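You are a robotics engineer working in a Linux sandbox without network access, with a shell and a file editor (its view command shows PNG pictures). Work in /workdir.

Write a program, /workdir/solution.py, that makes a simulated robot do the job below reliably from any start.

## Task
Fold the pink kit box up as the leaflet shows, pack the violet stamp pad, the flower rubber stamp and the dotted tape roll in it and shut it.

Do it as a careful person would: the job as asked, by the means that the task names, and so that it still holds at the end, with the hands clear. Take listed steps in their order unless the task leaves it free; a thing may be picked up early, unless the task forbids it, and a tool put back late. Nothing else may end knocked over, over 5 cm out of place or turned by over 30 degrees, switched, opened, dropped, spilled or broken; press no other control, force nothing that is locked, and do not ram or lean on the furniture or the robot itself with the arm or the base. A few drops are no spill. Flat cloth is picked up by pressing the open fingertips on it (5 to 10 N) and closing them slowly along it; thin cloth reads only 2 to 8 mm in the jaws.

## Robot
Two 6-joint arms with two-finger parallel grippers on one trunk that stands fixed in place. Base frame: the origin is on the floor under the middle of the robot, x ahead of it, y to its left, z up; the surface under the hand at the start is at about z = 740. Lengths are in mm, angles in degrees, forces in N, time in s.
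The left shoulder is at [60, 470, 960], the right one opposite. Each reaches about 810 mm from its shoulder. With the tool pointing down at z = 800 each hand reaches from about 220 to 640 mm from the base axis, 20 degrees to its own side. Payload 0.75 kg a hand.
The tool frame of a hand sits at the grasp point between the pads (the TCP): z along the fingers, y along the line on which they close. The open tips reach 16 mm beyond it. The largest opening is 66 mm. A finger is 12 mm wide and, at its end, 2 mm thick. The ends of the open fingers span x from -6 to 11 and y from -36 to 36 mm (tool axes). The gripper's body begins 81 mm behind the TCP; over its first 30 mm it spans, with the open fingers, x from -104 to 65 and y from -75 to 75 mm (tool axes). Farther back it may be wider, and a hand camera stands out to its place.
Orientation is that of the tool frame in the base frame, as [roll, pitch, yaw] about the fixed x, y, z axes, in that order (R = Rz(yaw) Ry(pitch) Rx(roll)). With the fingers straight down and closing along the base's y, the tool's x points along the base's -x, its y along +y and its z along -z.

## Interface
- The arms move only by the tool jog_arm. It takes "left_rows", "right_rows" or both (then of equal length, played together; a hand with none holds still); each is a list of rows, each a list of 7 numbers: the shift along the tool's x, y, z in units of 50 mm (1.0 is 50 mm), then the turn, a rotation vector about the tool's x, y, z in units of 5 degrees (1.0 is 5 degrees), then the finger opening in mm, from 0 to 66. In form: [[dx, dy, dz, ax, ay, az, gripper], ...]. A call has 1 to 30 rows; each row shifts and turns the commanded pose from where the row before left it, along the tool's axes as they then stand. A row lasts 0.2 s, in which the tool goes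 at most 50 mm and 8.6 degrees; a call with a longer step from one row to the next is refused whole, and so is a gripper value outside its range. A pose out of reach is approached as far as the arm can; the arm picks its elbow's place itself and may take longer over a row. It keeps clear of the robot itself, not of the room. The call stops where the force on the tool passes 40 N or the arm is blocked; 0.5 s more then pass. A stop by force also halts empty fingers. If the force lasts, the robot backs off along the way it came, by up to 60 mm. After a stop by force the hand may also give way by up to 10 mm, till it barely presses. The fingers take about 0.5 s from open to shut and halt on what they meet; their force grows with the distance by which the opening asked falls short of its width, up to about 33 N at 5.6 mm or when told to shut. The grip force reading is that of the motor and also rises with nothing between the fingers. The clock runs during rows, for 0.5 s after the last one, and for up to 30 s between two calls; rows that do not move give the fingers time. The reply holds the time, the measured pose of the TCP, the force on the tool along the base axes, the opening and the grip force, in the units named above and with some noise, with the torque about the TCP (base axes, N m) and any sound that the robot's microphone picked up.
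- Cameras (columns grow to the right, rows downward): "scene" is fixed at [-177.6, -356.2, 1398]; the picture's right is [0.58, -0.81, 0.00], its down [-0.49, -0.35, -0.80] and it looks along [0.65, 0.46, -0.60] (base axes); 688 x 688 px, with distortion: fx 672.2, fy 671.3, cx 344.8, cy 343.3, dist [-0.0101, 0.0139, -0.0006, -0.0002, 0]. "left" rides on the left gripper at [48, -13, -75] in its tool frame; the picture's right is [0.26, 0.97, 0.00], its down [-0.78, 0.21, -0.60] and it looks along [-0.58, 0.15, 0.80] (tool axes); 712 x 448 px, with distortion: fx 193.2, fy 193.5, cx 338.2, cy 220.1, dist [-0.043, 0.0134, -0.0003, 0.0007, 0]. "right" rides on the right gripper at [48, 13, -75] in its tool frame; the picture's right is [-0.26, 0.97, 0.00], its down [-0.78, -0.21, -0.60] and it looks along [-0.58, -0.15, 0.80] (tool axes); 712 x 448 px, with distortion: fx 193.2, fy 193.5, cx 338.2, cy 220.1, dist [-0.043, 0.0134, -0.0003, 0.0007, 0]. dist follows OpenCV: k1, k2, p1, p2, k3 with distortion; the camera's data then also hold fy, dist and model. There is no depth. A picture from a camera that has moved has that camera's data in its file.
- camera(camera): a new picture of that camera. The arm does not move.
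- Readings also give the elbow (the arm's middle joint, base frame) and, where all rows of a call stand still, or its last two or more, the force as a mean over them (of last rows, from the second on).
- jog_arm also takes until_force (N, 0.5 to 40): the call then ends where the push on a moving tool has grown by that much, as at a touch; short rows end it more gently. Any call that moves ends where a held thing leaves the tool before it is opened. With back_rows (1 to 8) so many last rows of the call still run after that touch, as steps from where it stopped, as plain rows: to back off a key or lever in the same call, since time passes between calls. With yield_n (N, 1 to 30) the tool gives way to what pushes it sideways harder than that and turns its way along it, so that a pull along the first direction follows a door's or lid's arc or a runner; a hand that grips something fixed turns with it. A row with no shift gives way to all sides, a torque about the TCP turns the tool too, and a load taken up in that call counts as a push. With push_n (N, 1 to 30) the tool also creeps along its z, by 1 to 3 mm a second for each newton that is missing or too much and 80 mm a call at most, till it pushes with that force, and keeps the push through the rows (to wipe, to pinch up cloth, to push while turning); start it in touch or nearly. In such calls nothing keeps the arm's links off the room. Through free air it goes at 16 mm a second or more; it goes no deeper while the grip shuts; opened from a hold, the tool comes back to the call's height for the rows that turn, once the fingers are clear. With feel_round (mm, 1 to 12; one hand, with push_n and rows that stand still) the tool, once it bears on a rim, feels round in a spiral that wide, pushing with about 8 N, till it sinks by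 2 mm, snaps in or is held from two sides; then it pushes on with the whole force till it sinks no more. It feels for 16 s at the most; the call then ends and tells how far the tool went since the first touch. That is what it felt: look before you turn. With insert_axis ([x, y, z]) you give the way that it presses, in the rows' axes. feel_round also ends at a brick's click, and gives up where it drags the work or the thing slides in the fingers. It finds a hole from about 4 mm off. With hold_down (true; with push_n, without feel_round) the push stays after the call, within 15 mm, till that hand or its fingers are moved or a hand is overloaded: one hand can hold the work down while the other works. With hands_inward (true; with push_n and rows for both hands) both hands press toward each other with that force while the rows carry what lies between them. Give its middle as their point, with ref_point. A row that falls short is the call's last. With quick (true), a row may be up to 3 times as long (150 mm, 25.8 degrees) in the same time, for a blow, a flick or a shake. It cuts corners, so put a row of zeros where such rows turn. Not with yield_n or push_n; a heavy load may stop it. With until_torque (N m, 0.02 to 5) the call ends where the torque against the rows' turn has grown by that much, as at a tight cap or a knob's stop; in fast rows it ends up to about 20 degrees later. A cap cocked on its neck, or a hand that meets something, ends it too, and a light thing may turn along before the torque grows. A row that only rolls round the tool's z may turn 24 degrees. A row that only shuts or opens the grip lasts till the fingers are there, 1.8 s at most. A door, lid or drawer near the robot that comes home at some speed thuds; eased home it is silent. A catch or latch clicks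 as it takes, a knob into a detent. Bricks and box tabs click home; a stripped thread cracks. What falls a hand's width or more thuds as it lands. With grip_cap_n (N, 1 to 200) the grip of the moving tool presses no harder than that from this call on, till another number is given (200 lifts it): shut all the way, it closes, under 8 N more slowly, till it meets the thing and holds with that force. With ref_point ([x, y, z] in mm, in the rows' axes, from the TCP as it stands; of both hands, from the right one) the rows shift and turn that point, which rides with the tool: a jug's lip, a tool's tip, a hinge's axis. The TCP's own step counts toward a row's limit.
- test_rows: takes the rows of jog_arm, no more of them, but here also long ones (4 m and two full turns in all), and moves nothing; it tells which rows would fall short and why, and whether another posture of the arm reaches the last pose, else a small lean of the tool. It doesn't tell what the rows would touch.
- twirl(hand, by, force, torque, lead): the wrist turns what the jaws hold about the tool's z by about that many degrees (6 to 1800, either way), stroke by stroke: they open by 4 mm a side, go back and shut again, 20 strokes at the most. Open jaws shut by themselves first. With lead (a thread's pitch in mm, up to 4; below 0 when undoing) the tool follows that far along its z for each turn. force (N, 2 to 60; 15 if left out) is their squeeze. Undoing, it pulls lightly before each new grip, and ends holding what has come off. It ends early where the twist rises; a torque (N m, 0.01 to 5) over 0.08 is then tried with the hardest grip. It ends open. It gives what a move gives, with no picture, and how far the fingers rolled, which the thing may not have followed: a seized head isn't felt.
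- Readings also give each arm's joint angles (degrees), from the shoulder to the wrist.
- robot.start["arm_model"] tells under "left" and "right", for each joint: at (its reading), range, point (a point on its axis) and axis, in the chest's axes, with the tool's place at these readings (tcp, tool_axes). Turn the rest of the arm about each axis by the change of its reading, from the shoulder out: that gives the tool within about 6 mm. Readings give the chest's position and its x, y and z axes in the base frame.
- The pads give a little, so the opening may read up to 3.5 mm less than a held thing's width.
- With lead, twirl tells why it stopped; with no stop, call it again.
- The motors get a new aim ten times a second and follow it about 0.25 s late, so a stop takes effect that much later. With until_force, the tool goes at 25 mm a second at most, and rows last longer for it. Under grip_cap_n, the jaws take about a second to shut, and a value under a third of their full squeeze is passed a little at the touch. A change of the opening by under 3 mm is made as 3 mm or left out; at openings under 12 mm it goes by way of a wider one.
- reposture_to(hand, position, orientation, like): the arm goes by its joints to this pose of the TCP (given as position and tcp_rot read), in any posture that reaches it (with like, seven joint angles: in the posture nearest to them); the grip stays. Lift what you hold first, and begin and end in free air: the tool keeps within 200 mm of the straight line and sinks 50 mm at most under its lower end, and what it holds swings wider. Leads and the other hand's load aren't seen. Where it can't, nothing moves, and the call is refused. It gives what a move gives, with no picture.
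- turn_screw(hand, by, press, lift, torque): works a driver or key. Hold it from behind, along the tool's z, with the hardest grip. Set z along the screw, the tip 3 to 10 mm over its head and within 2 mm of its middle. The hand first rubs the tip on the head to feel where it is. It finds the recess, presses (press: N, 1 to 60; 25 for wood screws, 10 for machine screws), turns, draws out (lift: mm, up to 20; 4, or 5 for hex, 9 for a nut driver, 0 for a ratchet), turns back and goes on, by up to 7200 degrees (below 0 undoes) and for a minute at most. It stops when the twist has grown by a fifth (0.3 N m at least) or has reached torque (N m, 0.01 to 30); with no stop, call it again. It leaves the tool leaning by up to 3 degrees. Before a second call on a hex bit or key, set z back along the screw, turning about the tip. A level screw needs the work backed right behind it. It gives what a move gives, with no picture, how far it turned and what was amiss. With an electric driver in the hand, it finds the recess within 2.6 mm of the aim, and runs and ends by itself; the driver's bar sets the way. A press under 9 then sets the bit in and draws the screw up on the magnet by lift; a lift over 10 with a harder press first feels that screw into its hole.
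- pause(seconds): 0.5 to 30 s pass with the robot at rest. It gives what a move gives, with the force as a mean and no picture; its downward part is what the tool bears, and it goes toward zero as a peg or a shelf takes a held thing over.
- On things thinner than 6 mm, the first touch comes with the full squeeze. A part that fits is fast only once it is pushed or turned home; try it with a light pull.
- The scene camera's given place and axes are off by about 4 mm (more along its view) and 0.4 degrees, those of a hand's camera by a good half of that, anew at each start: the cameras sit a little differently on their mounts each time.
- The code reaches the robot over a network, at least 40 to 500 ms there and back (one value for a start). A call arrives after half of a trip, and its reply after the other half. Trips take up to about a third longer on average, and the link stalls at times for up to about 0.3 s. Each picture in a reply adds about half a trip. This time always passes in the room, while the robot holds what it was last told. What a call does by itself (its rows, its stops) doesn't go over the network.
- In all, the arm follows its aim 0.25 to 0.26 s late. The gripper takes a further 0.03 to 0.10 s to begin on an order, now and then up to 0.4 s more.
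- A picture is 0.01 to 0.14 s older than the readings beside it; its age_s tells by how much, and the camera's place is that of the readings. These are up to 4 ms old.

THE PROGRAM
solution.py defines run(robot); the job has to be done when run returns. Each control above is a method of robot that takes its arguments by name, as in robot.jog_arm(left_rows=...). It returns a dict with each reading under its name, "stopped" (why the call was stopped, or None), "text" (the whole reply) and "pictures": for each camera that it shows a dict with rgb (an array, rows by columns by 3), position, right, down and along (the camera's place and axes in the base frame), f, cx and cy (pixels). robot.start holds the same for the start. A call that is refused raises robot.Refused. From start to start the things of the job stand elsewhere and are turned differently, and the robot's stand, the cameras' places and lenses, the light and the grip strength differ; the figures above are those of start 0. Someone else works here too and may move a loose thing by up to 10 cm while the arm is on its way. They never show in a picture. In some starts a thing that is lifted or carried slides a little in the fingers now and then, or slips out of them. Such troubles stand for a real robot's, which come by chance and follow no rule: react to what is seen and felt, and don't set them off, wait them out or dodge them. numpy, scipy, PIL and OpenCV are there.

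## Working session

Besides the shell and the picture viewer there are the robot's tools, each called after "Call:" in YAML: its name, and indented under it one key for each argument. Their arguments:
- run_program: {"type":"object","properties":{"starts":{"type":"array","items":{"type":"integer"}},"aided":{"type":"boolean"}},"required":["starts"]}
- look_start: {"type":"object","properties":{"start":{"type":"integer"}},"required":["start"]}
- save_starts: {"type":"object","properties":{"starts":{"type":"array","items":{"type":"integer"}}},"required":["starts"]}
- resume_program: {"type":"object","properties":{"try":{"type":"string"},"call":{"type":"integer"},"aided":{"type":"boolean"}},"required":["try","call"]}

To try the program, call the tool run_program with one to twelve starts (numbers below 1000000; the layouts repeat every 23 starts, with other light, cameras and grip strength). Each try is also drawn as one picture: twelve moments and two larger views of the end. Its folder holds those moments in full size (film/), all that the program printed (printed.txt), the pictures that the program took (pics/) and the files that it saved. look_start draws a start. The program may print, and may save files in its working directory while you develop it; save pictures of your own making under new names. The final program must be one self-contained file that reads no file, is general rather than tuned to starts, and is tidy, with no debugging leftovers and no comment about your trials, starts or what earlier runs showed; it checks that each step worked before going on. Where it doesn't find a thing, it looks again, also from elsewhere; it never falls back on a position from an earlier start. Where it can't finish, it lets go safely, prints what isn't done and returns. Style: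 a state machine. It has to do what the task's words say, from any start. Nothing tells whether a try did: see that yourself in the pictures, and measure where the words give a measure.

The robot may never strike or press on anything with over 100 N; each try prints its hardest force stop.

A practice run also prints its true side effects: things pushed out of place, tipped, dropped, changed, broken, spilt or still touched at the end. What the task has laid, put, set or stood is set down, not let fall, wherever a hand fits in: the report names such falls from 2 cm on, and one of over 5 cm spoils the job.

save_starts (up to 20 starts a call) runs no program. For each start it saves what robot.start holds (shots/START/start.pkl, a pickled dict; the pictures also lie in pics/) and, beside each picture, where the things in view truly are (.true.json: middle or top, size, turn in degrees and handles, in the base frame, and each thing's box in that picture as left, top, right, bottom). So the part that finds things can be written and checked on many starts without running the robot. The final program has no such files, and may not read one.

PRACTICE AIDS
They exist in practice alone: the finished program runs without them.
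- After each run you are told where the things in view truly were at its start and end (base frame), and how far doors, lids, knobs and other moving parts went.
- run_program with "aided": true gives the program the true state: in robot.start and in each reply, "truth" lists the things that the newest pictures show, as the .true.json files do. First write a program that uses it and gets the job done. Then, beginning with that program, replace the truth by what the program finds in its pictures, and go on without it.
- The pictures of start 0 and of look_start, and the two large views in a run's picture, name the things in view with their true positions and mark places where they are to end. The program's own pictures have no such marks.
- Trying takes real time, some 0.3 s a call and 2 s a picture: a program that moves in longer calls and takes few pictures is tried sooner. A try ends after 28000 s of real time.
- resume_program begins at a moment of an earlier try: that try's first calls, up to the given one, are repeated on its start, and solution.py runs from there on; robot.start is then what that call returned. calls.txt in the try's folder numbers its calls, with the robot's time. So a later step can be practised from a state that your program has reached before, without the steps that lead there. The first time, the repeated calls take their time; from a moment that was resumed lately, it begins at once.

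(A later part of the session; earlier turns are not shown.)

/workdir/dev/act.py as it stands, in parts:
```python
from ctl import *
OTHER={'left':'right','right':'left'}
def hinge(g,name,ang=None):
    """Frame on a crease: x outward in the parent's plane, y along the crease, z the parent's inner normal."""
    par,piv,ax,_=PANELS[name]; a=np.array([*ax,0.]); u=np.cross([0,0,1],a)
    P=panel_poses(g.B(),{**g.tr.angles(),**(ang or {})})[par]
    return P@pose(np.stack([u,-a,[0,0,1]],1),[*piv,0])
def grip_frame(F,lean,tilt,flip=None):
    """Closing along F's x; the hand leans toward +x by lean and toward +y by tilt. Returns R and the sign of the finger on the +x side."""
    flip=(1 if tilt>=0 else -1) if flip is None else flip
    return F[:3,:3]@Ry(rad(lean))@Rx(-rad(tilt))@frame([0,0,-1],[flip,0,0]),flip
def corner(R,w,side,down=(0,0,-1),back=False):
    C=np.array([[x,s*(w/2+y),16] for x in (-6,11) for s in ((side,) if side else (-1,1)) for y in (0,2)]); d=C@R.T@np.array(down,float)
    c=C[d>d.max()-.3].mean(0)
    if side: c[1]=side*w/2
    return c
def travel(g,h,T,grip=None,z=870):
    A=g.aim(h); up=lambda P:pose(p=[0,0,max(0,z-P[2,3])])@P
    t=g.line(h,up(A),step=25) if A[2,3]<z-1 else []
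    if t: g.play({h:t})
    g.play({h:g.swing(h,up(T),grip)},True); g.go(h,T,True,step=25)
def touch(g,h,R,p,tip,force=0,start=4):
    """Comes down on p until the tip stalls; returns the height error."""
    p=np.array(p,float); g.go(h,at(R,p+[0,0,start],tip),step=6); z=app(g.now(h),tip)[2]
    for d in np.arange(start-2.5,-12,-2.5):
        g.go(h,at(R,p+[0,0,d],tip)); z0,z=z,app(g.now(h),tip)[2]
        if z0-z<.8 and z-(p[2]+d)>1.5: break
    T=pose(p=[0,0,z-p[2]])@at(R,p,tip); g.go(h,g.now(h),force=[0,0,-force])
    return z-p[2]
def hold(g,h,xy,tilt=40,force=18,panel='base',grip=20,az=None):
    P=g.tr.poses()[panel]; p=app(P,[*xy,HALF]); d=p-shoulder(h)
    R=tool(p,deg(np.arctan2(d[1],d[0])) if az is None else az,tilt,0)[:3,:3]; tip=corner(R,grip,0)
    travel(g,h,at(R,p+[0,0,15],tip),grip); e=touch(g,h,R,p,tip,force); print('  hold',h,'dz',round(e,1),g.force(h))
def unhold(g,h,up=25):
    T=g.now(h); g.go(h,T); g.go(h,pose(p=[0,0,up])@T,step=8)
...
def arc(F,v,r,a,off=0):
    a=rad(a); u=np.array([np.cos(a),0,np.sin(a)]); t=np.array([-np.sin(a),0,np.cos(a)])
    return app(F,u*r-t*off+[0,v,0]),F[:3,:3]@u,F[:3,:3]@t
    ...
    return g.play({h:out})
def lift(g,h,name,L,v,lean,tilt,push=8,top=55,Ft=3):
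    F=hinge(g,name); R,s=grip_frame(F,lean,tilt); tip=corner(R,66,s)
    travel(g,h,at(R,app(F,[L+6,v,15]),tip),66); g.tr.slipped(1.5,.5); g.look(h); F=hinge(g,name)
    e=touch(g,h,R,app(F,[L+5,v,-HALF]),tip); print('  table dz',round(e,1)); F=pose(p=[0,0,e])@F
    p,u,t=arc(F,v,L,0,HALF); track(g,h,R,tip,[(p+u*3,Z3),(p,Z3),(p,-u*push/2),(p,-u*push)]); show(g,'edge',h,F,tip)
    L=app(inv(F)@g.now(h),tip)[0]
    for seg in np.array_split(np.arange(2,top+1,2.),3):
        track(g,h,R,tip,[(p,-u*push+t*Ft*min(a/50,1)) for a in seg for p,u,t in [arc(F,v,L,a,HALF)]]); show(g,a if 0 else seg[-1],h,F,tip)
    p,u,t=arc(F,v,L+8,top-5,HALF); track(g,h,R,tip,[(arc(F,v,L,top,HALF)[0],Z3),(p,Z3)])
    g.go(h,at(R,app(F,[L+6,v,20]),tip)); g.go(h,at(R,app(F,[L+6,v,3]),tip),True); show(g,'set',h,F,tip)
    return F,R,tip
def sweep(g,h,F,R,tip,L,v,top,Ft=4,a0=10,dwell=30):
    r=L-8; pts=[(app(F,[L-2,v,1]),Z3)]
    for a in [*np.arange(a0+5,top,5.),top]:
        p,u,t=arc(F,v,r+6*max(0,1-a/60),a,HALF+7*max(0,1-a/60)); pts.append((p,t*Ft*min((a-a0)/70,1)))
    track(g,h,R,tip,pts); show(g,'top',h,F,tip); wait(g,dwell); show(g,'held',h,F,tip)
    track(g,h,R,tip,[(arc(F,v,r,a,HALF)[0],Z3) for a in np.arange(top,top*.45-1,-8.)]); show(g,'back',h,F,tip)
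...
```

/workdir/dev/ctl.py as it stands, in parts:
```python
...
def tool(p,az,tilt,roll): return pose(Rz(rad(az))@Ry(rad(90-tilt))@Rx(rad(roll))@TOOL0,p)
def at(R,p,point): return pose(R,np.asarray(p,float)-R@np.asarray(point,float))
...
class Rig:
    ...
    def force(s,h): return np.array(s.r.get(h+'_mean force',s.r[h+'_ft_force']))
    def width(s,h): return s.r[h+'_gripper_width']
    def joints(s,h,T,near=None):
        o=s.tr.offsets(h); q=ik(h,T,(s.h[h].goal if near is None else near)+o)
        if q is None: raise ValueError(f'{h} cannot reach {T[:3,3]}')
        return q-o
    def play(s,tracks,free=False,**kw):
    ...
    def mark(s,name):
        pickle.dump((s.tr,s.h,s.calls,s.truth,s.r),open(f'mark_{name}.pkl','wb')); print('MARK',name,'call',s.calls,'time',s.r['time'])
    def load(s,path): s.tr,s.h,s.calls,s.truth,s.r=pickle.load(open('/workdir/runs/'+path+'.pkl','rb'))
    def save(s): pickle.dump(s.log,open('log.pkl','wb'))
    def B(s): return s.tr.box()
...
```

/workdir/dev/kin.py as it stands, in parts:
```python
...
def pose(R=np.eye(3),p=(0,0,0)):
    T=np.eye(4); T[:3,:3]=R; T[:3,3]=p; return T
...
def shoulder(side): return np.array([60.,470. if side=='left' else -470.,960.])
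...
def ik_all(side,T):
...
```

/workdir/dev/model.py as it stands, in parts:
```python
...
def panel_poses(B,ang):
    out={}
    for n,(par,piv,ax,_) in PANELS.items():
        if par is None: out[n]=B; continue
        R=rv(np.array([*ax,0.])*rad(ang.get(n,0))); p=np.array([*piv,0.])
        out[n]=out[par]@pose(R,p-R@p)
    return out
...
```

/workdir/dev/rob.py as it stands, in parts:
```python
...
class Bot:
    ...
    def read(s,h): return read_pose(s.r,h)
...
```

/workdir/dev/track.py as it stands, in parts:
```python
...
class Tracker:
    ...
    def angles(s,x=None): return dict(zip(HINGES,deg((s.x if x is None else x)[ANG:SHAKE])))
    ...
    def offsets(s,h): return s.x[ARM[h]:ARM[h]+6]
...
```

```bash
cd /workdir; cat > dev/plan.py <<'E'
from ctl import *
OTHER={'left':'right','right':'left'}
def body(h,w):
    """Spheres (x, y, z, radius) that fill the hand, in tool axes."""
    c=-15 if h=='left' else 15
    S=[(x,y,z,12) for x in (-13,18) for y in (-63,-32,0,32,63) for z in (-93,-105)]+[(55,c,-86,15),(38,c,-98,10)]
    S+=[(x,y,z,15) for x in (-45,-68,-89) for y in (-11,11) for z in (-107,-127)]+[(0,0,z,32) for z in (-135,-165,-200)]
    S+=[(x,s*(w/2+y),z,r) for s in (-1,1) for x,y,z,r in ((-11,17,-45,12),(9,17,-45,12),(0,20,-68,14),(-5,11,-20,8),(7,11,-20,8))]
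    return np.array(S,float)
def spheres(h,q,w):
    T,P,_=fk(h,q,True); S=body(h,w); arm=[[*(P[3]+t*(P[2]-P[3])),36] for t in (.15,.35,.55,.8,1)]
    return np.r_[np.c_[app(T,S[:,:3]),S[:,3]],arm]
def panel_gap(poses,S,skip=()):
    best=np.inf
    for n,T in poses.items():
        if n in skip: continue
        P=np.array(PANELS[n][3]); x=app(inv(T),S[:,:3]); d=np.maximum(np.maximum(P.min(0)-x[:,:2],x[:,:2]-P.max(0)),0)
        best=min(best,(np.sqrt((d*d).sum(1)+x[:,2]**2)-S[:,3]).min()-HALF)
    return best
def room_gap(S):
    x,z,r=S[:,0],S[:,2],S[:,3]
    return min((z-r-740).min(),(np.hypot(np.maximum(x-178,0),np.maximum(z-835,0))-r).min())
def gap(A,B): return (np.linalg.norm(A[:,None,:3]-B[None,:,:3],axis=2)-A[:,None,3]-B[None,:,3]).min()
def posture(h,T):
    S=ik_all(h,T); return S[0] if S else None
def comfort(q):
    """1 or more where the arm is well away from its limits and from a straight wrist or elbow, 0 at the least that works."""
    d=deg(q)
    return min((d[4]-13)/14,(122-d[4])/10,(d[2]-28)/22,(170-d[2])/10,(68-d[1])/8,(125-abs(d[3]))/25,(168-abs(d[5]))/15)
def rate(g,h,path,avoid=None,why=False):
    """path: list of (pose, opening, panel poses or None)."""
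    out=[]
    for T,w,poses in path:
        q=posture(h,T)
        if q is None: return -9
        out.append(comfort(q-g.tr.offsets(h)*[1,1,1,0,1,0]))
        if out[-1]<0 and not why: return out[-1]-1
        S=spheres(h,q,w); out.append((room_gap(S)-1)/8)
        if poses: out.append((panel_gap(poses,S[:-15]) -3)/12)
        if avoid is not None: out.append((gap(S,avoid)-4)/20)
    return np.round(out,1) if why else min(min(out),1)+.02*min(np.mean(out),3)
def choose(g,h,options,path,cost=lambda o:0,avoid=None,tag=''):
    s=[rate(g,h,path(*o),avoid)-cost(o) for o in options]; i=int(np.argmax(s))
    print('  plan',tag,h,options[i],round(s[i],2))
    return options[i],s[i]
def arm_now(g,h): return spheres(h,g.q(h)+g.tr.offsets(h),g.width(h))
E
python3 - <<'E'
s=open('/workdir/dev/ctl.py').read()
s=s.replace("o=s.tr.offsets(h); q=ik(h,T,(s.h[h].goal if near is None else near)+o)\n        if q is None: raise ValueError(f'{h} cannot reach {T[:3,3]}')\n        return q-o",
"S=ik_all(h,T)\n        if not S or S[0][4]<rad(6): raise ValueError(f'{h} cannot reach {T[:3,3]}')\n        return S[0]-s.tr.offsets(h)")
open('/workdir/dev/ctl.py','w').write(s)
s=open('/workdir/dev/act.py').read()
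s=s.replace("from ctl import *\nOTHER={'left':'right','right':'left'}","from plan import *\nfrom itertools import product")
a=s.index("def hold"); b=s.index("def unhold")
s=s[:a]+'''def hold(g,h,spots,force=22,panel='base',grip=16,avoid=None,ang=None):
    poses=panel_poses(g.B(),{**g.tr.angles(),**(ang or {})}); P=poses[panel]
    def place(x,y,az,tilt,roll):
        p=app(P,[x,y,HALF]); d=p-shoulder(h); R=tool(p,deg(np.arctan2(d[1],d[0]))+az,tilt,0)[:3,:3]@Rz(rad(roll)); return R,p,corner(R,grip,0)
    o,_=choose(g,h,[(*s,az,t,0) for s in spots for az in (-50,-25,0,25,50) for t in (10,20,30,40,48)],lambda *o:[(at(*place(*o)),grip,poses),(pose(p=[0,0,70])@at(*place(*o)),grip,None)],lambda o:o[3]/300,avoid,'hold')
    R,p,tip=place(*o); travel(g,h,at(R,p+[0,0,15],tip),grip); e=touch(g,h,R,p,tip,force); print('  hold',h,'dz',round(e,1),g.force(h))
'''+s[b:]
s=s.replace("def lift(g,h,name,L,v,lean,tilt,push=8,top=55,Ft=3):","def lift(g,h,name,L,v,lean,tilt,push=4.5,top=55,Ft=2.5):")
s+='''
def plan_wall(g,h,name,L,vs,top,leans=(0,5,10,15)):
    F=hinge(g,name); poses=g.tr.poses()
    def path(v,lean,tilt):
        R,s=grip_frame(F,lean,tilt); tip=corner(R,66,s)
        return [(at(R,p,tip),66,poses) for p in (app(F,[L+6,v,0]),app(F,[L+6,v,70]),arc(F,v,L-8,top)[0])]
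    o,_=choose(g,h,list(product(vs,leans,range(-50,51,10))),path,lambda o:abs(o[2])/200-o[1]/100,None,name)
    return o,np.concatenate([spheres(h,posture(h,T),w) for T,w,_ in path(*o)])
'''
open('/workdir/dev/act.py','w').write(s)
E
cat > solution.py <<'E'
import sys; sys.path.insert(0,'/workdir/dev')
from act import *
def run(robot):
    g=Rig(robot)
    try: work(g)
    finally: g.save()
def work(g):
    g.load('018_start14/mark_near'); unhold(g,'right')
    (v,lean,tilt),S=plan_wall(g,'left','right side',49.5,(-45,0,45),133)
    hold(g,'right',list(product((-30,0),(-45,-10,25))),25,avoid=S)
    F,R,tip=lift(g,'left','right side',49.5,v,lean,tilt); g.mark('lifted')
    sweep(g,'left',F,R,tip,49.5,v,133); g.mark('far')
E
```

```text
(no output)
```

Call:
resume_program:
  try: "018_start14"
  call: 96
  aided: true

```text
start 14: the program crashed; ended at 171 s after 0 calls; force stops 0; side effects: kit box is still touched; picture: runs/021_start14/film.png
truly, at the start (base frame, mm): pink kit box middle [384.0, 52.0, 741.0], turned 2.0 degrees; violet stamp pad middle [471.0, -300.0, 748.0], turned -111.0 degrees; pink kit box inside top [384.0, 54.0, 743.0], turned 2.0 degrees; flower rubber stamp middle [364.0, -185.0, 749.0], turned 26.0 degrees; dotted tape roll middle [495.0, -175.0, 749.0], turned -4.0 degrees; pink kit box left side middle [268.0, 48.0, 741.0], turned to 0.0 degrees (shut 90.0, open 0.0); pink kit box left back ear middle [265.0, 144.0, 741.0], turned to 0.0 degrees (shut 90.0, open 0.0); pink kit box back wall middle [381.0, 148.0, 741.0], turned to -0.0 degrees (shut 90.0, open 0.0); pink kit box inner wall middle [390.0, -99.0, 741.0], turned to -0.0 degrees (shut 90.0, open 0.0); pink kit box left front ear middle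 [272.0, -49.0, 741.0], turned to -0.0 degrees (shut 90.0, open 0.0); pink kit box wall top middle [389.0, -72.0, 741.0], turned to -0.0 degrees (shut 90.0, open 0.0); pink kit box left lid wing middle [272.0, 239.0, 741.0], turned to 0.0 degrees (shut 90.0, open 0.0); pink kit box front wall middle [388.0, -44.0, 741.0], turned to -0.0 degrees (shut 90.0, open 0.0); pink kit box lid middle [378.0, 239.0, 741.0], turned to -0.0 degrees (shut 90.0, open 0.0); pink kit box right side middle [500.0, 56.0, 741.0], turned to 0.0 degrees (shut 90.0, open 0.0); pink kit box right back ear middle [497.0, 152.0, 741.0], turned to 0.0 degrees (shut 90.0, open 0.0)
truly, at the end (base frame, mm): pink kit box middle [389.0, 53.0, 741.0], turned 2.0 degrees; violet stamp pad middle [471.0, -300.0, 748.0], turned -111.0 degrees; pink kit box inside top [389.0, 55.0, 743.0], turned 2.0 degrees; flower rubber stamp middle [364.0, -185.0, 749.0], turned 26.0 degrees; dotted tape roll middle [495.0, -175.0, 749.0], turned -4.0 degrees; pink kit box front wall middle [393.0, -43.0, 742.0], turned to 0.1 degrees (shut 90.0, open 0.0); pink kit box left side middle [294.0, 50.0, 766.0], turned to 80.4 degrees (shut 90.0, open 0.0); pink kit box wall top middle [394.0, -71.0, 742.0], turned to -0.0 degrees (shut 90.0, open 0.0); pink kit box left front ear middle [297.0, -48.0, 766.0], turned to -1.3 degrees (shut 90.0, open 0.0); pink kit box back wall middle [386.0, 150.0, 742.0], turned to 0.0 degrees (shut 90.0, open 0.0); pink kit box inner wall middle [395.0, -98.0, 742.0], turned to -0.0 degrees (shut 90.0, open 0.0); pink kit box right side middle [506.0, 58.0, 742.0], turned to 0.0 degrees (shut 90.0, open 0.0); pink kit box left back ear middle [290.0, 145.0, 766.0], turned to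 -1.3 degrees (shut 90.0, open 0.0); pink kit box right front ear middle [509.0, -39.0, 742.0], turned to 0.0 degrees (shut 90.0, open 0.0); pink kit box right back ear middle [502.0, 154.0, 742.0], turned to 0.0 degrees (shut 90.0, open 0.0); pink kit box lid middle [382.0, 241.0, 742.0], turned to -0.0 degrees (shut 90.0, open 0.0)
truly, parts that move: pink kit box left side turns from 90 (shut) to 0 (open) degrees: 0 at the start, 0 to 80.4 on the way, 80.4 at the end; pink kit box left back ear turns from 90 (shut) to 0 (open) degrees: 0 at the start, -1.3 to 0 on the way, -1.3 at the end; pink kit box back wall turns from 90 (shut) to 0 (open) degrees: -0 at the start, -0 to -0 on the way, 0 at the end; pink kit box inner wall turns from 90 (shut) to 0 (open) degrees: -0 at the start, -0 to -0 on the way, -0 at the end; pink kit box left front ear turns from 90 (shut) to 0 (open) degrees: -0 at the start, -1.3 to -0 on the way, -1.3 at the end; pink kit box wall top turns from 90 (shut) to 0 (open) degrees: -0 at the start, -0 to -0 on the way, -0 at the end; pink kit box left lid wing turns from 90 (shut) to 0 (open) degrees: 0 at the start, 0 to 0 on the way, 0 at the end; pink kit box front wall turns from 90 (shut) to 0 (open) degrees: -0 at the start, -0 to 0.1 on the way, 0.1 at the end
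Traceback (most recent call last):
  File "solution.py", line 5, in run
    try: work(g)
         ~~~~^^^
  File "solution.py", line 8, in work
    g.load('018_start14/mark_near'); unhold(g,'right')
                                     ~~~~~~^^^^^^^^^^^
  File "/workdir/dev/act.py", line 37, in unhold
    T=g.now(h); g.go(h,T); g.go(h,pose(p=[0,0,up])@T,step=8)
                ~~~~^^^^^
  File "/workdir/dev/ctl.py", line 83, in go
    def go(s,h,goals,free=False,**kw): return s.play({h:s.line(h,goals,**kw)},free)
                                                        ~~~~~~^^^^^^^^^^^^^^
  File "/workdir/dev/ctl.py", line 77, in line
    for t in ts: q=s.joints(h,lerp(A,B,t),q); out.append((q,H.grip if grip is None else grip,Z3 if force is None else force))
                   ~~~~~~~~^^^^^^^^^^^^^^^^^
  File "/workdir/dev/ctl.py", line 27, in joints
    if not S or S[0][4]<rad(6): raise ValueError(f'{h} cannot reach {T[:3,3]}')
                                ^^^^^^^^^^^^^^^^^^^^^^^^^^^^^^^^^^^^^^^^^^^^^^^
ValueError: right cannot reach [371.7  25.6 764. ]
```

```bash
cd /workdir; wc -l dev/*.py; cat dev/kin.py dev/model.py
```

```text
   93 dev/act.py
  112 dev/ctl.py
   41 dev/flat.py
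   50 dev/kin.py
   45 dev/model.py
   46 dev/plan.py
   48 dev/rob.py
  134 dev/track.py
  569 total
import numpy as np, cv2, pickle
from scipy.spatial.transform import Rotation as Rot
rad=np.radians; deg=np.degrees
def rv(v): return cv2.Rodrigues(np.asarray(v,float))[0]
def logr(R): return Rot.from_matrix(R).as_rotvec()
def Rx(a): c,s=np.cos(a),np.sin(a); return np.array([[1,0,0],[0,c,-s],[0,s,c]])
def Ry(a): c,s=np.cos(a),np.sin(a); return np.array([[c,0,s],[0,1,0],[-s,0,c]])
def Rz(a): c,s=np.cos(a),np.sin(a); return np.array([[c,-s,0],[s,c,0],[0,0,1]])
def unit(v): v=np.asarray(v,float); return v/np.linalg.norm(v)
def pose(R=np.eye(3),p=(0,0,0)):
    T=np.eye(4); T[:3,:3]=R; T[:3,3]=p; return T
def inv(T): return pose(T[:3,:3].T,-T[:3,:3].T@T[:3,3])
def app(T,P): return np.asarray(P,float)@T[:3,:3].T+T[:3,3]
def frame(z,y):
    z=unit(z); y=np.asarray(y,float); y=unit(y-z*(y@z)); return np.stack([np.cross(y,z),y,z],1)
UP=np.array([59.55,300.]); FORE=300.; HAND=199.7
LIM=rad([[-175,175],[-104,70],[2,178],[-175,175],[-105,126],[-175,175]])
TOOL0=np.array([[0,0,1.],[0,1,0],[-1,0,0]])
def shoulder(side): return np.array([60.,470. if side=='left' else -470.,960.])
def fk(side,q,full=False):
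    s=-1 if side=='left' else 1
    p0=shoulder(side); R0=Rz(s*q[0]); R1=R0@Ry(q[1]); p2=p0+R1@[UP[0],0,UP[1]]
    R2=R1@Ry(q[2]-np.pi/2); p4=p2+R2[:,0]*FORE; R3=R2@Rx(s*q[3]); R4=R3@Ry(q[4]); R5=R4@Rx(s*q[5])
    T=pose(R5@TOOL0,p4+R5[:,0]*HAND)
    if not full: return T
    return T,np.array([p0,p0,p2,p4,p4,p4]),np.array([[0,0,s],R0[:,1],R0[:,1],s*R2[:,0],R3[:,1],s*R4[:,0]])
def jac(side,q):
    T,P,A=fk(side,q,True); return np.vstack([np.cross(A,T[:3,3]-P).T,A.T])
def ik_all(side,T):
    s=-1 if side=='left' else 1
    w=T[:3,3]-T[:3,2]*HAND-shoulder(side); r=np.hypot(w[0],w[1]); d=np.hypot(r,w[2]); L=np.hypot(*UP)
    c=(L*L+d*d-FORE**2)/(2*L*d)
    if abs(c)>=1: return []
    el=np.arctan2(w[2],r)+np.arccos(c); q1=np.arctan2(UP[1],UP[0])-el
    f=np.arctan2(L*np.sin(el)-w[2],r-L*np.cos(el)); q2=f-q1+np.pi/2; yaw=np.arctan2(w[1],w[0])
    M=(Rz(yaw)@Ry(f)).T@T[:3,:3]@TOOL0.T; out=[]
    for g in (1,-1):
        b=g*np.arccos(np.clip(M[0,0],-1,1)); a=np.arctan2(g*M[1,0],-g*M[2,0]); c=np.arctan2(g*M[0,1],g*M[0,2])
        out.append(np.array([s*yaw,q1,q2,s*a,b,s*c]))
    return out
def ik(side,T,near=None,margin=0):
    S=[q for q in ik_all(side,T) if np.all(q>LIM[:,0]+margin) and np.all(q<LIM[:,1]-margin)]
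    if not S: return None
    if near is None: return S[0]
    return min(S,key=lambda q:np.abs(q-near).sum())
def read_pose(r,side): return pose(Rot.from_euler('xyz',r[side+'_tcp_rot'],degrees=True).as_matrix(),r[side+'_position'])
def read_q(r,side): return rad(np.array(r[side+'_joint angles'])[[0,1,3,4,5,6]])
def cam_pose(c):
    U,_,V=np.linalg.svd(np.stack([c['right'],c['down'],c['along']],1)); return pose(U@V,c['position'])
def lerp(A,B,t): return pose(A[:3,:3]@rv(t*logr(A[:3,:3].T@B[:3,:3])),A[:3,3]+t*(B[:3,3]-A[:3,3]))
from kin import *
HALF=1.4
def mir(P): return [(-x,y) for x,y in P[::-1]]
_side=[(91.5,-68.3),(141,-68.3),(141,68.3),(91.5,68.3)]
_be=[(95,68.3),(139,68.3),(139,105.5),(128.7,125),(95,125)]
_fe=[(95,-68.3),(95,-128.8),(129,-128.8),(139,-108),(139,-68.3)]
_wing=[(87,127.3),(96,129.3),(105.3,135.6),(116,148.7),(128,172),(128,231),(87,247.5)]
PANELS={
 'base':(None,None,None,[(-91.5,-71.5),(91.5,-71.5),(91.5,71.5),(-91.5,71.5)]),
 'right side':('base',(91.5,0),(0,-1),_side),'left side':('base',(-91.5,0),(0,1),mir(_side)),
 'right back ear':('right side',(0,68.3),(1,0),_be),'left back ear':('left side',(0,68.3),(1,0),mir(_be)),
 'right front ear':('right side',(0,-68.3),(-1,0),_fe),'left front ear':('left side',(0,-68.3),(-1,0),mir(_fe)),
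 'front wall':('base',(0,-71.5),(-1,0),[(-92,-120.7),(92,-120.7),(92,-71.5),(-92,-71.5)]),
 'wall top':('front wall',(0,-120.7),(-1,0),[(-88.5,-127.3),(88.5,-127.3),(88.5,-120.7),(-88.5,-120.7)]),
 'inner wall':('wall top',(0,-127.3),(-1,0),[(-86,-174.8),(-68,-174.8),(-66,-177.8),(-35,-177.8),(-33,-174.8),(33,-174.8),(35,-177.8),(66,-177.8),(68,-174.8),(86,-174.8),(88.5,-127.3),(-88.5,-127.3)]),
 'back wall':('base',(0,71.5),(1,0),[(-92,71.5),(92,71.5),(92,120.7),(-92,120.7)]),
 'lid':('back wall',(0,120.7),(1,0),[(-87.8,120.7),(87.8,120.7),(87.8,254.1),(-87.8,254.1)]),
 'right lid wing':('lid',(87,0),(0,-1),_wing),'left lid wing':('lid',(-87,0),(0,1),mir(_wing)),
 'lid flap':('lid',(0,253.3),(1,0),[(-82.4,253.3),(82.4,253.3),(70.4,294.3),(-70.4,294.3)]),
}
NAMES=list(PANELS)
def panel_poses(B,ang):
    out={}
    for n,(par,piv,ax,_) in PANELS.items():
        if par is None: out[n]=B; continue
        R=rv(np.array([*ax,0.])*rad(ang.get(n,0))); p=np.array([*piv,0.])
        out[n]=out[par]@pose(R,p-R@p)
    return out
def project(cam,C,P):
    d=app(inv(C),P); z=np.where(d[...,2]<3,np.nan,d[...,2]); x=d[...,0]/z; y=d[...,1]/z
    k1,k2,p1,p2,k3=cam['dist']; r2=x*x+y*y; f=1+k1*r2+k2*r2*r2+k3*r2**3
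    return np.stack([cam['f']*(x*f+2*p1*x*y+p2*(r2+2*x*x))+cam['cx'],cam['fy']*(y*f+p1*(r2+2*y*y)+2*p2*x*y)+cam['cy']],-1)
def rays(cam,C,uv):
    K=np.array([[cam['f'],0,cam['cx']],[0,cam['fy'],cam['cy']],[0,0,1]])
    xy=cv2.undistortPointsIter(np.asarray(uv,float).reshape(-1,1,2),K,np.array(cam['dist'],float),None,None,(cv2.TERM_CRITERIA_COUNT,30,0))[:,0]
    return np.c_[xy,np.ones(len(xy))]@C[:3,:3].T
def inside(poly,xy):
    a=np.array(poly,float); b=np.roll(a,-1,0); x=xy[:,0:1]; y=xy[:,1:2]
    with np.errstate(all='ignore'):
        return (((a[:,1]>y)!=(b[:,1]>y))&(x<a[:,0]+(y-a[:,1])*(b[:,0]-a[:,0])/(b[:,1]-a[:,1]))).sum(1)%2==1
def draw(img,cam,C,B,ang,col=(0,0,255),S=1):
    for n,T in panel_poses(B,ang).items():
        P=np.array(PANELS[n][3]); Q=np.roll(P,-1,0); t=np.linspace(0,1,8)[None,:,None]
        L=(P[:,None]*(1-t)+Q[:,None]*t).reshape(-1,2); uv=project(cam,C,app(T,np.c_[L,np.zeros(len(L))]))
        if np.all(np.isfinite(uv)) and np.abs(uv).max()<5000: cv2.polylines(img,[np.round(((uv+.5)*S-.5)*16).astype(np.int32)],True,col,1,cv2.LINE_AA,4)
```

```bash
cd /workdir; cat dev/ctl.py dev/track.py
```

```text
from track import *
import os
np.set_printoptions(precision=1,suppress=True,linewidth=200)
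KP=np.array([73,276,260,62,100,60.])
HANDS=('left','right'); Z3=np.zeros(3)
def tool(p,az,tilt,roll): return pose(Rz(rad(az))@Ry(rad(90-tilt))@Rx(rad(roll))@TOOL0,p)
def at(R,p,point): return pose(R,np.asarray(p,float)-R@np.asarray(point,float))
def slack(q,way):
    """How far the command has to lead a joint that moves the given way."""
    out=UP[0]*np.cos(q[1])+UP[1]*np.sin(q[1])
    return rad(np.array([.22,.36+.0017*abs(out),.48,.13,.13,.13])*way+[0,-.1-.0007*out,-.07,0,0,0])
class Hand:
    def __init__(s,name,r):
        s.name=name; s.cmd=read_pose(r,name); s.goal=read_q(r,name); s.pull=s.goal.copy(); s.way=np.zeros(6); s.run=np.zeros(6)
        s.grip=float(np.clip(r[name+'_gripper_width'],0,66)); s.force=Z3
class Rig:
    def __init__(s,robot):
        s.robot=robot; s.r=robot.start; s.tr=Tracker(); s.h={h:Hand(h,s.r) for h in HANDS}; s.truth={}; s.log=[]; s.calls=0; s.nviews=0
    def q(s,h):
        q=read_q(s.r,h); p=ik(h,read_pose(s.r,h),q); return p if p is not None and np.abs(p-q).max()<.005 else q
    def now(s,h): return s.tr.true_pose(h,read_q(s.r,h),read_pose(s.r,h))
    def aim(s,h): return fk(h,s.h[h].goal+s.tr.offsets(h))
    def force(s,h): return np.array(s.r.get(h+'_mean force',s.r[h+'_ft_force']))
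    def width(s,h): return s.r[h+'_gripper_width']
    def joints(s,h,T,near=None):
        S=ik_all(h,T)
        if not S or S[0][4]<rad(6): raise ValueError(f'{h} cannot reach {T[:3,3]}')
        return S[0]-s.tr.offsets(h)
    def play(s,tracks,free=False,**kw):
        """tracks: hand -> list of (joints, grip, force)."""
        n=max(len(t) for t in tracks.values()); rows={}
        for h,t in tracks.items():
            H=s.h[h]; out=[]
            for q,g,F in list(t)+[t[-1]]*(n-len(t)):
                H.goal=q; H.grip=g; H.force=np.asarray(F,float)
                Jv=jac(h,q); Jv=Jv[:3]+np.cross(Jv[3:].T,fk(h,q)[:3,2]*16).T; c=q+Jv.T@H.force/1000/KP
                d=c-H.pull; moved=np.abs(d)>rad(.04); way=np.where(moved,np.sign(d),H.way)
                H.run=np.where(way==H.way,H.run,0)+np.abs(d)*moved; H.way=way; H.pull=np.where(moved,c,H.pull)
                out.append((fk(h,c+slack(q,way)),g))
            rows[h]=out
        seq=[]; prev={h:s.h[h].cmd for h in rows}
        for i in range(n):
            k=1
            for h in rows:
                D=inv(prev[h])@rows[h][i][0]; k=max(k,int(np.linalg.norm(D[:3,3])/49)+1,int(deg(np.linalg.norm(logr(D[:3,:3])))/8.4)+1)
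            for j in range(k): seq.append({h:(lerp(prev[h],rows[h][i][0],(j+1)/k),rows[h][i][1]) for h in rows})
            prev={h:rows[h][i][0] for h in rows}
        for i in range(0,len(seq),30):
            args={}
            for h in rows:
                H=s.h[h]; args[h+'_rows']=[]
                for st in seq[i:i+30]:
                    T,g=st[h]; D=inv(H.cmd)@T; H.cmd=T; args[h+'_rows'].append([*map(float,D[:3,3]/50),*map(float,deg(logr(D[:3,:3]))/5),float(g)])
            s.r=s.robot.jog_arm(**args,**kw); s.calls+=1
            s.log.append(dict(r={k:v for k,v in s.r.items() if k not in('pictures','truth')},h={h:dict(s.h[h].__dict__) for h in HANDS}))
            for k,v in s.r.items():
                if 'sound' in k or 'hear' in k: print('   SOUND',s.calls,k,v)
            if s.r['stopped']:
                print('   STOPPED',s.calls,s.r['stopped'][:100])
                for h in rows: H=s.h[h]; H.cmd=read_pose(s.r,h); H.goal=s.q(h); H.pull=H.goal.copy(); H.way[:]=0; H.run[:]=0
                return False
        if free:
            for h in rows: s.learn(h)
        return True
    def learn(s,h,gain=.8):
        """After a move through free air: put the joints' miss down to our record of the commanded pose."""
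        H=s.h[h]; q=ik(h,read_pose(s.r,h),H.goal); q=read_q(s.r,h) if q is None else q
        e=H.goal-q
        if np.abs(e[[3,5]]).max()>rad(.8): e[[3,5]]=e[[3,5]].sum()/2*np.cos(q[4])
        e=np.where(H.run>rad(.1),e,0); D=inv(fk(h,H.goal))@fk(h,H.goal-gain*e); H.cmd=H.cmd@D; H.pull=H.pull-gain*e
    def line(s,h,goals,grip=None,force=None,step=15,turn=6,ease=True):
        H=s.h[h]; A=s.aim(h); q=H.goal; out=[]; goals=goals if isinstance(goals,list) else [goals]
        for k,B in enumerate(goals):
            d=np.linalg.norm(A[:3,3]-B[:3,3]); n=int(np.ceil(max(d/step,deg(np.linalg.norm(logr(A[:3,:3].T@B[:3,:3])))/turn,1)))
            ts=[(i+1)/n for i in range(n)]
            if ease and k==len(goals)-1 and d/n>5: ts.insert(-1,1-.3/n)
            for t in ts: q=s.joints(h,lerp(A,B,t),q); out.append((q,H.grip if grip is None else grip,Z3 if force is None else force))
            A=B
        return out
    def swing(s,h,T,grip=None):
        H=s.h[h]; q=s.joints(h,T); n=max(1,int(np.ceil((np.abs(q-H.goal)/rad([3,3,3,6,6,7])).max())))
        return [(H.goal+(q-H.goal)*t/n,H.grip if grip is None else grip,Z3) for t in [*range(1,n),n-.4,n-.1,n]]
    def go(s,h,goals,free=False,**kw): return s.play({h:s.line(h,goals,**kw)},free)
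    def miss(s,h,point=(0,0,16)): return app(s.now(h),point)-app(s.aim(h),point)
    def settle(s,h,tol=.7,tries=3):
        H=s.h[h]
        for _ in range(tries):
            if np.linalg.norm(s.miss(h))<tol: return True
            H.pull=s.q(h); H.run[:]=0; s.play({h:[(H.goal,H.grip,H.force)]},free=True)
        return np.linalg.norm(s.miss(h))<tol
    def look(s,c,track=True,**kw):
        r=s.robot.camera(camera=c); s.calls+=1; v=View(c,r['pictures'][c],s.r); s.nviews+=1
        for t in r.get('truth',[]): s.truth[t['name'].replace('pink kit box ','')]=t
        s.log.append(dict(cam=c,pic=v.pic,truth=r.get('truth'),r={k:v for k,v in s.r.items() if k not in('pictures','truth')},x=s.tr.x.copy(),P=s.tr.P.copy(),call=s.calls))
        if track:
            s.tr.update([v],**kw); cv2.imwrite(f'v{s.calls:04d}_{c}.jpg',overlay(s.tr,v))
        else: cv2.imwrite(f'v{s.calls:04d}_{c}.jpg',(255*(v.pic['rgb'][...,::-1]/255.)**.8).astype(np.uint8))
        return v
    def mark(s,name):
        pickle.dump((s.tr,s.h,s.calls,s.truth,s.r),open(f'mark_{name}.pkl','wb')); print('MARK',name,'call',s.calls,'time',s.r['time'])
    def load(s,path): s.tr,s.h,s.calls,s.truth,s.r=pickle.load(open('/workdir/runs/'+path+'.pkl','rb'))
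    def save(s): pickle.dump(s.log,open('log.pkl','wb'))
    def B(s): return s.tr.box()
    def now_ang(s): return {k:t['now'] for k,t in s.truth.items() if abs(t.get('now',0))>.4}
PARK={'left':tool([280,400,1020],-20,0,0),'right':tool([280,-400,1020],20,0,0)}
def calibrate(g):
    g.play({h:g.swing(h,PARK[h]) for h in HANDS},True)
    v=g.look('scene',track=False); b=g.truth['pink kit box']; g.tr.x[BOX:BOX+2]=b['centre'][:2]; g.tr.x[BOX+5]=rad(b['yaw']); g.tr.update([v])
    for h,sg in (('left',1),('right',-1)):
        for p,az,tilt,roll in [([340,110*sg+40,940],-50*sg,0,0),([400,30*sg+40,880],-60*sg,25,50*sg),([330,40+60*sg,870],-80*sg,20,-50*sg),([420,100*sg+20,860],-30*sg,10,0)]:
            g.play({h:g.swing(h,tool(p,az,tilt,roll))},True); m=g.miss(h); g.settle(h,tries=1); m2=g.miss(h); v=g.look(h,fingers=True); print(h,v.good,v.found,m,m2)
        g.play({h:g.swing(h,PARK[h])},True)
from model import *
from scipy.ndimage import map_coordinates
HINGES=NAMES[1:]
ARM={'left':0,'right':12}; SCENE=24; BOX=30; ANG=36; SHAKE=50; NX=56
def lineage(n): return [] if n=='base' else lineage(PANELS[n][0])+[HINGES.index(n)]
def edge_samples(step=5):
    P=[];N=[];K=[];E=[]
    for k,(n,(_,_,_,poly)) in enumerate(PANELS.items()):
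        a=np.array(poly,float); b=np.roll(a,-1,0)
        for j,(p,q) in enumerate(zip(a,b)):
            L=np.linalg.norm(q-p)
            if L<8: continue
            for t in np.linspace(3/L,1-3/L,max(1,int(L/step))):
                P.append([*(p+t*(q-p)),0]);N.append([(q[1]-p[1])/L,(p[0]-q[0])/L,0]);K.append(k);E.append(20*k+j)
    return np.array(P),np.array(N),np.array(K),np.array(E)
EP,EN,EK,EE=edge_samples()
CARRIES=np.array([[j in lineage(n) for j in range(len(HINGES))] for n in NAMES])
FINGER_EDGES=[((-1.6,.2,16),(-23.7,6.3,-45),14),((7.9,4.1,16),(16.4,21.2,-25),12),((0,.1,16.3),(6,.1,16.3),3)]
def sample(img,uv,order=1): return map_coordinates(img,[uv[...,1],uv[...,0]],order=order,mode='nearest')
def peak(d,s):
    j=np.clip(d.argmax(1),1,d.shape[1]-2); i=np.arange(len(j)); a,b,c=d[i,j-1],d[i,j],d[i,j+1]
    return s[j]+(s[1]-s[0])*np.clip(.5*(a-c)/np.minimum(a-2*b+c,-1e-9),-.5,.5),b
def hits(poses,eye,X):
    """For rays from eye through X: the ray parameter (1 at X) at which each panel is hit, or inf."""
    out=np.full((len(X),len(NAMES)),np.inf)
    for k,n in enumerate(NAMES):
        Ti=inv(poses[n]); e=app(Ti,eye); x=app(Ti,X)
        with np.errstate(all='ignore'): t=e[2]/(e[2]-x[:,2])
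        t=np.where(np.isfinite(t),t,-1); ok=(t>0)&inside(PANELS[n][3],(e+t[:,None]*(x-e))[:,:2]); out[ok,k]=t[ok]
    return out
class View:
    def __init__(s,name,pic,r):
        s.name=name; s.pic=pic; s.C=cam_pose(pic)
        f=cv2.GaussianBlur(pic['rgb'].astype(np.float32),(0,0),.6); tot=f.sum(-1)
        s.pink=(f[...,0]-f[...,1])/(tot+20); s.lum=tot/3
        lit=s.lum[s.pink>.04]; s.level=np.percentile(lit,70) if len(lit)>50 else 120
        s.dark=cv2.dilate(((s.lum<.5*s.level)&(s.pink<.05)|(s.lum<.25*s.level)).astype(np.uint8),np.ones((3,3)))
        if name in ARM: s.q=read_q(r,name); s.T=read_pose(r,name); s.width=r[name+'_gripper_width']
class Tracker:
    def __init__(s):
        s.x=np.zeros(NX); s.x[BOX+2]=741.4
        arm=[*rad([1.5,1.5,1.5,3,3,3]),2.5,2.5,3,*rad([.2]*3)]
        s.P=np.diag(np.array(arm*2+[5,5,5,*rad([.5]*3)]+[10,10,1,1e-4,1e-4,rad(3)]+[1e-4]*14+[0]*6)**2)
    def box(s,x=None):
        x=s.x if x is None else x; return pose(Rz(x[BOX+5])@Ry(x[BOX+4])@Rx(x[BOX+3]),x[BOX:BOX+3])
    def angles(s,x=None): return dict(zip(HINGES,deg((s.x if x is None else x)[ANG:SHAKE])))
    def poses(s,x=None): return panel_poses(s.box(x),s.angles(x))
    def reset(s,i,value,sigma):
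        if value is not None: s.x[i]=value
        s.P[i,:]=0; s.P[:,i]=0; s.P[i,i]=sigma**2
    def expect(s,name,angle,sigma): s.reset(ANG+HINGES.index(name),None if angle is None else rad(angle),rad(sigma))
    def slipped(s,mm,turn):
        for i,v in ((BOX,mm),(BOX+1,mm),(BOX+5,rad(turn))): s.P[i,i]+=v*v
    def offsets(s,h): return s.x[ARM[h]:ARM[h]+6]
    def true_pose(s,h,q,T,x=None):
        x=s.x if x is None else x; return fk(h,q+x[ARM[h]:ARM[h]+6])@inv(fk(h,q))@T
    def mount(s,v,x):
        m=x[ARM[v.name]+6:ARM[v.name]+12]; return pose(p=m[:3])@inv(v.T)@v.C@pose(rv(m[3:]))
    def camera(s,v,x=None):
        x=s.x if x is None else x
        C=s.true_pose(v.name,v.q,v.T,x)@s.mount(v,x) if v.name in ARM else v.C@pose(rv(x[SCENE+3:SCENE+6]),x[SCENE:SCENE+3])
        return C@pose(rv(x[SHAKE+3:]),x[SHAKE:SHAKE+3])
    def twists(s,f,x,idx):
        """Small motions (in its own axes) of the frame f(x) per unit of each listed state."""
        Fi=inv(f(x)); out=np.zeros((6,NX))
        for i in idx:
            y=x.copy(); y[i]+=1e-5; D=Fi@f(y); out[:,i]=np.array([*D[:3,3],D[2,1],D[0,2],D[1,0]])/1e-5
        return out
    def normals(s,v,C,X,tangent,outward):
        uv=project(v.pic,C,X); G=np.stack([project(v.pic,C,X+.01*e)-uv for e in np.eye(3)],-1)/.01
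        t=np.einsum('nij,nj->ni',G,tangent); n=np.c_[t[:,1],-t[:,0]]; n/=np.linalg.norm(n,axis=1)[:,None]+1e-12
        g=np.einsum('ni,nij->nj',n,G); sg=np.where((g*outward).sum(1)<0,-1,1)[:,None]
        return uv,n*sg,g*sg
    def camera_rows(s,C,X,g,tw): return -np.c_[g@C[:3,:3],np.cross(X-C[:3,3],g)@C[:3,:3]]@tw
    def finger_edges(s,v,x,reach):
        X=[];Tn=[];O=[]
        for side in (-1,1):
            for a,b,n in FINGER_EDGES:
                a,b,c=[np.array([p[0],side*(p[1]+v.width/2),p[2]]) for p in (a,b,(3,1,0))]
                for t in np.linspace(.07,.97,n): X.append(a+t*(b-a)); Tn.append(unit(b-a)); O.append(c)
        X=np.array(X); C=s.mount(v,x); uv,n,g=s.normals(v,C,X,np.array(Tn),X-np.array(O))
        sg=np.sign((n*(uv-project(v.pic,C,np.array(O)))).sum(1))[:,None]; n=n*sg; g=g*sg
        o=np.arange(-reach-1.5,reach+1.6,.5); pr=sample(v.lum,uv[:,None]+n[:,None]*o[:,None])
        e,st=peak((pr[:,4:]-pr[:,:-4])/(pr[:,:-4]+30),o[2:-2]); ok=st>.35; k=ARM[v.name]+6
        return s.camera_rows(C,X,g,s.twists(lambda y:s.mount(v,y),x,range(k,k+6)))[ok],e[ok],np.full(ok.sum(),3.)
    def box_edges(s,v,x,P,least):
        C=s.camera(v,x); eye=C[:3,3]; poses=s.poses(x); T=np.array([poses[n] for n in NAMES])[EK]; R=T[:,:3,:3]
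        mid=np.einsum('nij,nj->ni',R,EP)+T[:,:3,3]; m=np.einsum('nij,nj->ni',R,EN); up=R[:,:,2]; look=eye-mid
        face=np.sign((look*up).sum(1)); rim=(look*m).sum(1)>0
        X=mid+up*(HALF*face*np.where(rim,-1,1))[:,None]; tan=np.cross(up,m)
        out=np.cross(tan,look); out/=np.linalg.norm(out,axis=1)[:,None]; out*=np.sign((out*(m+(X-mid))).sum(1))[:,None]
        uv,n,g=s.normals(v,C,X,tan,out); H,W=v.lum.shape; dist=np.linalg.norm(look,axis=1); px=np.linalg.norm(g,axis=1)
        ok=np.isfinite(px)&(uv[:,0]>4)&(uv[:,0]<W-5)&(uv[:,1]>4)&(uv[:,1]<H-5)&((look@C[:3,2])<-.35*dist)
        for gap in (np.full(len(px),2.),np.maximum(4/px,4)):
            i=np.where(ok)[0]; ok[i]=~np.isfinite(hits(poses,eye,X[i]+out[i]*gap[i,None])).any(1)
        X,uv,n,g,K,E=X[ok],uv[ok],n[ok],g[ok],EK[ok],EE[ok]
        own=range(ARM[v.name],ARM[v.name]+12) if v.name in ARM else range(SCENE,SCENE+6)
        J=s.camera_rows(C,X,g,s.twists(lambda y:s.camera(v,y),x,[*own,*range(SHAKE,NX)]))
        J-=s.camera_rows(s.box(x),X,g,s.twists(s.box,x,range(BOX,ANG)))
        for j,name in enumerate(HINGES):
            _,piv,ax,_=PANELS[name]; F=poses[name]
            J[:,ANG+j]=CARRIES[K,j]*(np.cross(F[:3,:3]@[*ax,0],X-app(F,[*piv,0]))*g).sum(1)
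        reach=np.clip(least*np.sqrt(((J@P)*J).sum(1)),2.5,40)
        if not len(X): return J,reach,reach,None
        o=np.arange(-np.ceil(reach.max())-2,np.ceil(reach.max())+2.1,.5); S=uv[:,None]+n[:,None]*o[:,None]
        pr=sample(v.pink,S); dk=sample(v.dark,S,0); o=o[2:-2]
        d=np.where((dk[:,:-4]+dk[:,4:]>0)|(pr[:,:-4]<.01)|(pr[:,4:]>.03)|(np.abs(o)>reach[:,None]+1),0,pr[:,:-4]-pr[:,4:])
        e,st=peak(d*(1-.3*np.abs(o)/(reach[:,None]+1)),o); ok=st>.03
        count=np.bincount(E[ok],minlength=E.max()+1)[E]; w=4/(1+count/4)
        return J[ok],e[ok],w[ok],dict(uv=uv,n=n,e=e,ok=ok,K=K,reach=reach)
    def update(s,views,fingers=False,shake=1.):
        for v in views:
            for i,sg in enumerate([.3]*3+[rad(.08)]*3): s.reset(SHAKE+i,0,sg*shake)
            x0=s.x.copy(); x=x0.copy(); A=np.linalg.inv(s.P); mind=[3,2.5,1.7,1.2,.8,.5,.3,.15,.05]
            for k,span in enumerate(mind):
                J,e,w,info=s.box_edges(v,x,s.P,span); tol=np.maximum(info['reach'][info['ok']]/5,.5) if info else e
                if fingers:
                    Jf,ef,wf=s.finger_edges(v,x,max(2,12-2*k)); J=np.r_[J,Jf]; e=np.r_[e,ef]; w=np.r_[w,wf]; tol=np.r_[tol,np.full(len(ef),max(.5,2.5-.5*k))]
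                d=np.zeros(NX)
                for _ in range(8):
                    r=e-J@d; ww=w/(1+(r/tol)**2)**(1 if k<4 else 2)*(.5/tol)**(1 if k<4 else 2)
                    Hs=J.T@(J*ww[:,None])+A; d=np.linalg.solve(Hs,J.T@(ww*e)-A@(x-x0))
                x=x+d
            s.x=x; P=np.linalg.inv(Hs); s.P=(P+P.T)/2; v.info=info; v.x=x.copy(); r=e-J@d
            v.good=int((np.abs(r)<1).sum()); v.found=len(r)
    def sigma(s,name): return deg(np.sqrt(s.P[(ANG+HINGES.index(name),)*2]))
def overlay(tr,v,S=1,gamma=.8):
    im=cv2.resize((255*(v.pic['rgb'][...,::-1]/255.)**gamma).astype(np.uint8),None,fx=S,fy=S,interpolation=cv2.INTER_CUBIC); x=getattr(v,'x',tr.x)
    draw(im,v.pic,tr.camera(v,x),tr.box(x),tr.angles(x),(255,80,0),S)
    f=getattr(v,'info',None)
    if f:
        for p,ok,e in zip(f['uv']+f['n']*f['e'][:,None]*f['ok'][:,None],f['ok'],f['e']):
            if ok: cv2.circle(im,tuple(int(a) for a in (p+.5)*S),1,(0,255,255) if abs(e)<1 else (0,0,255),-1)
    return im
```

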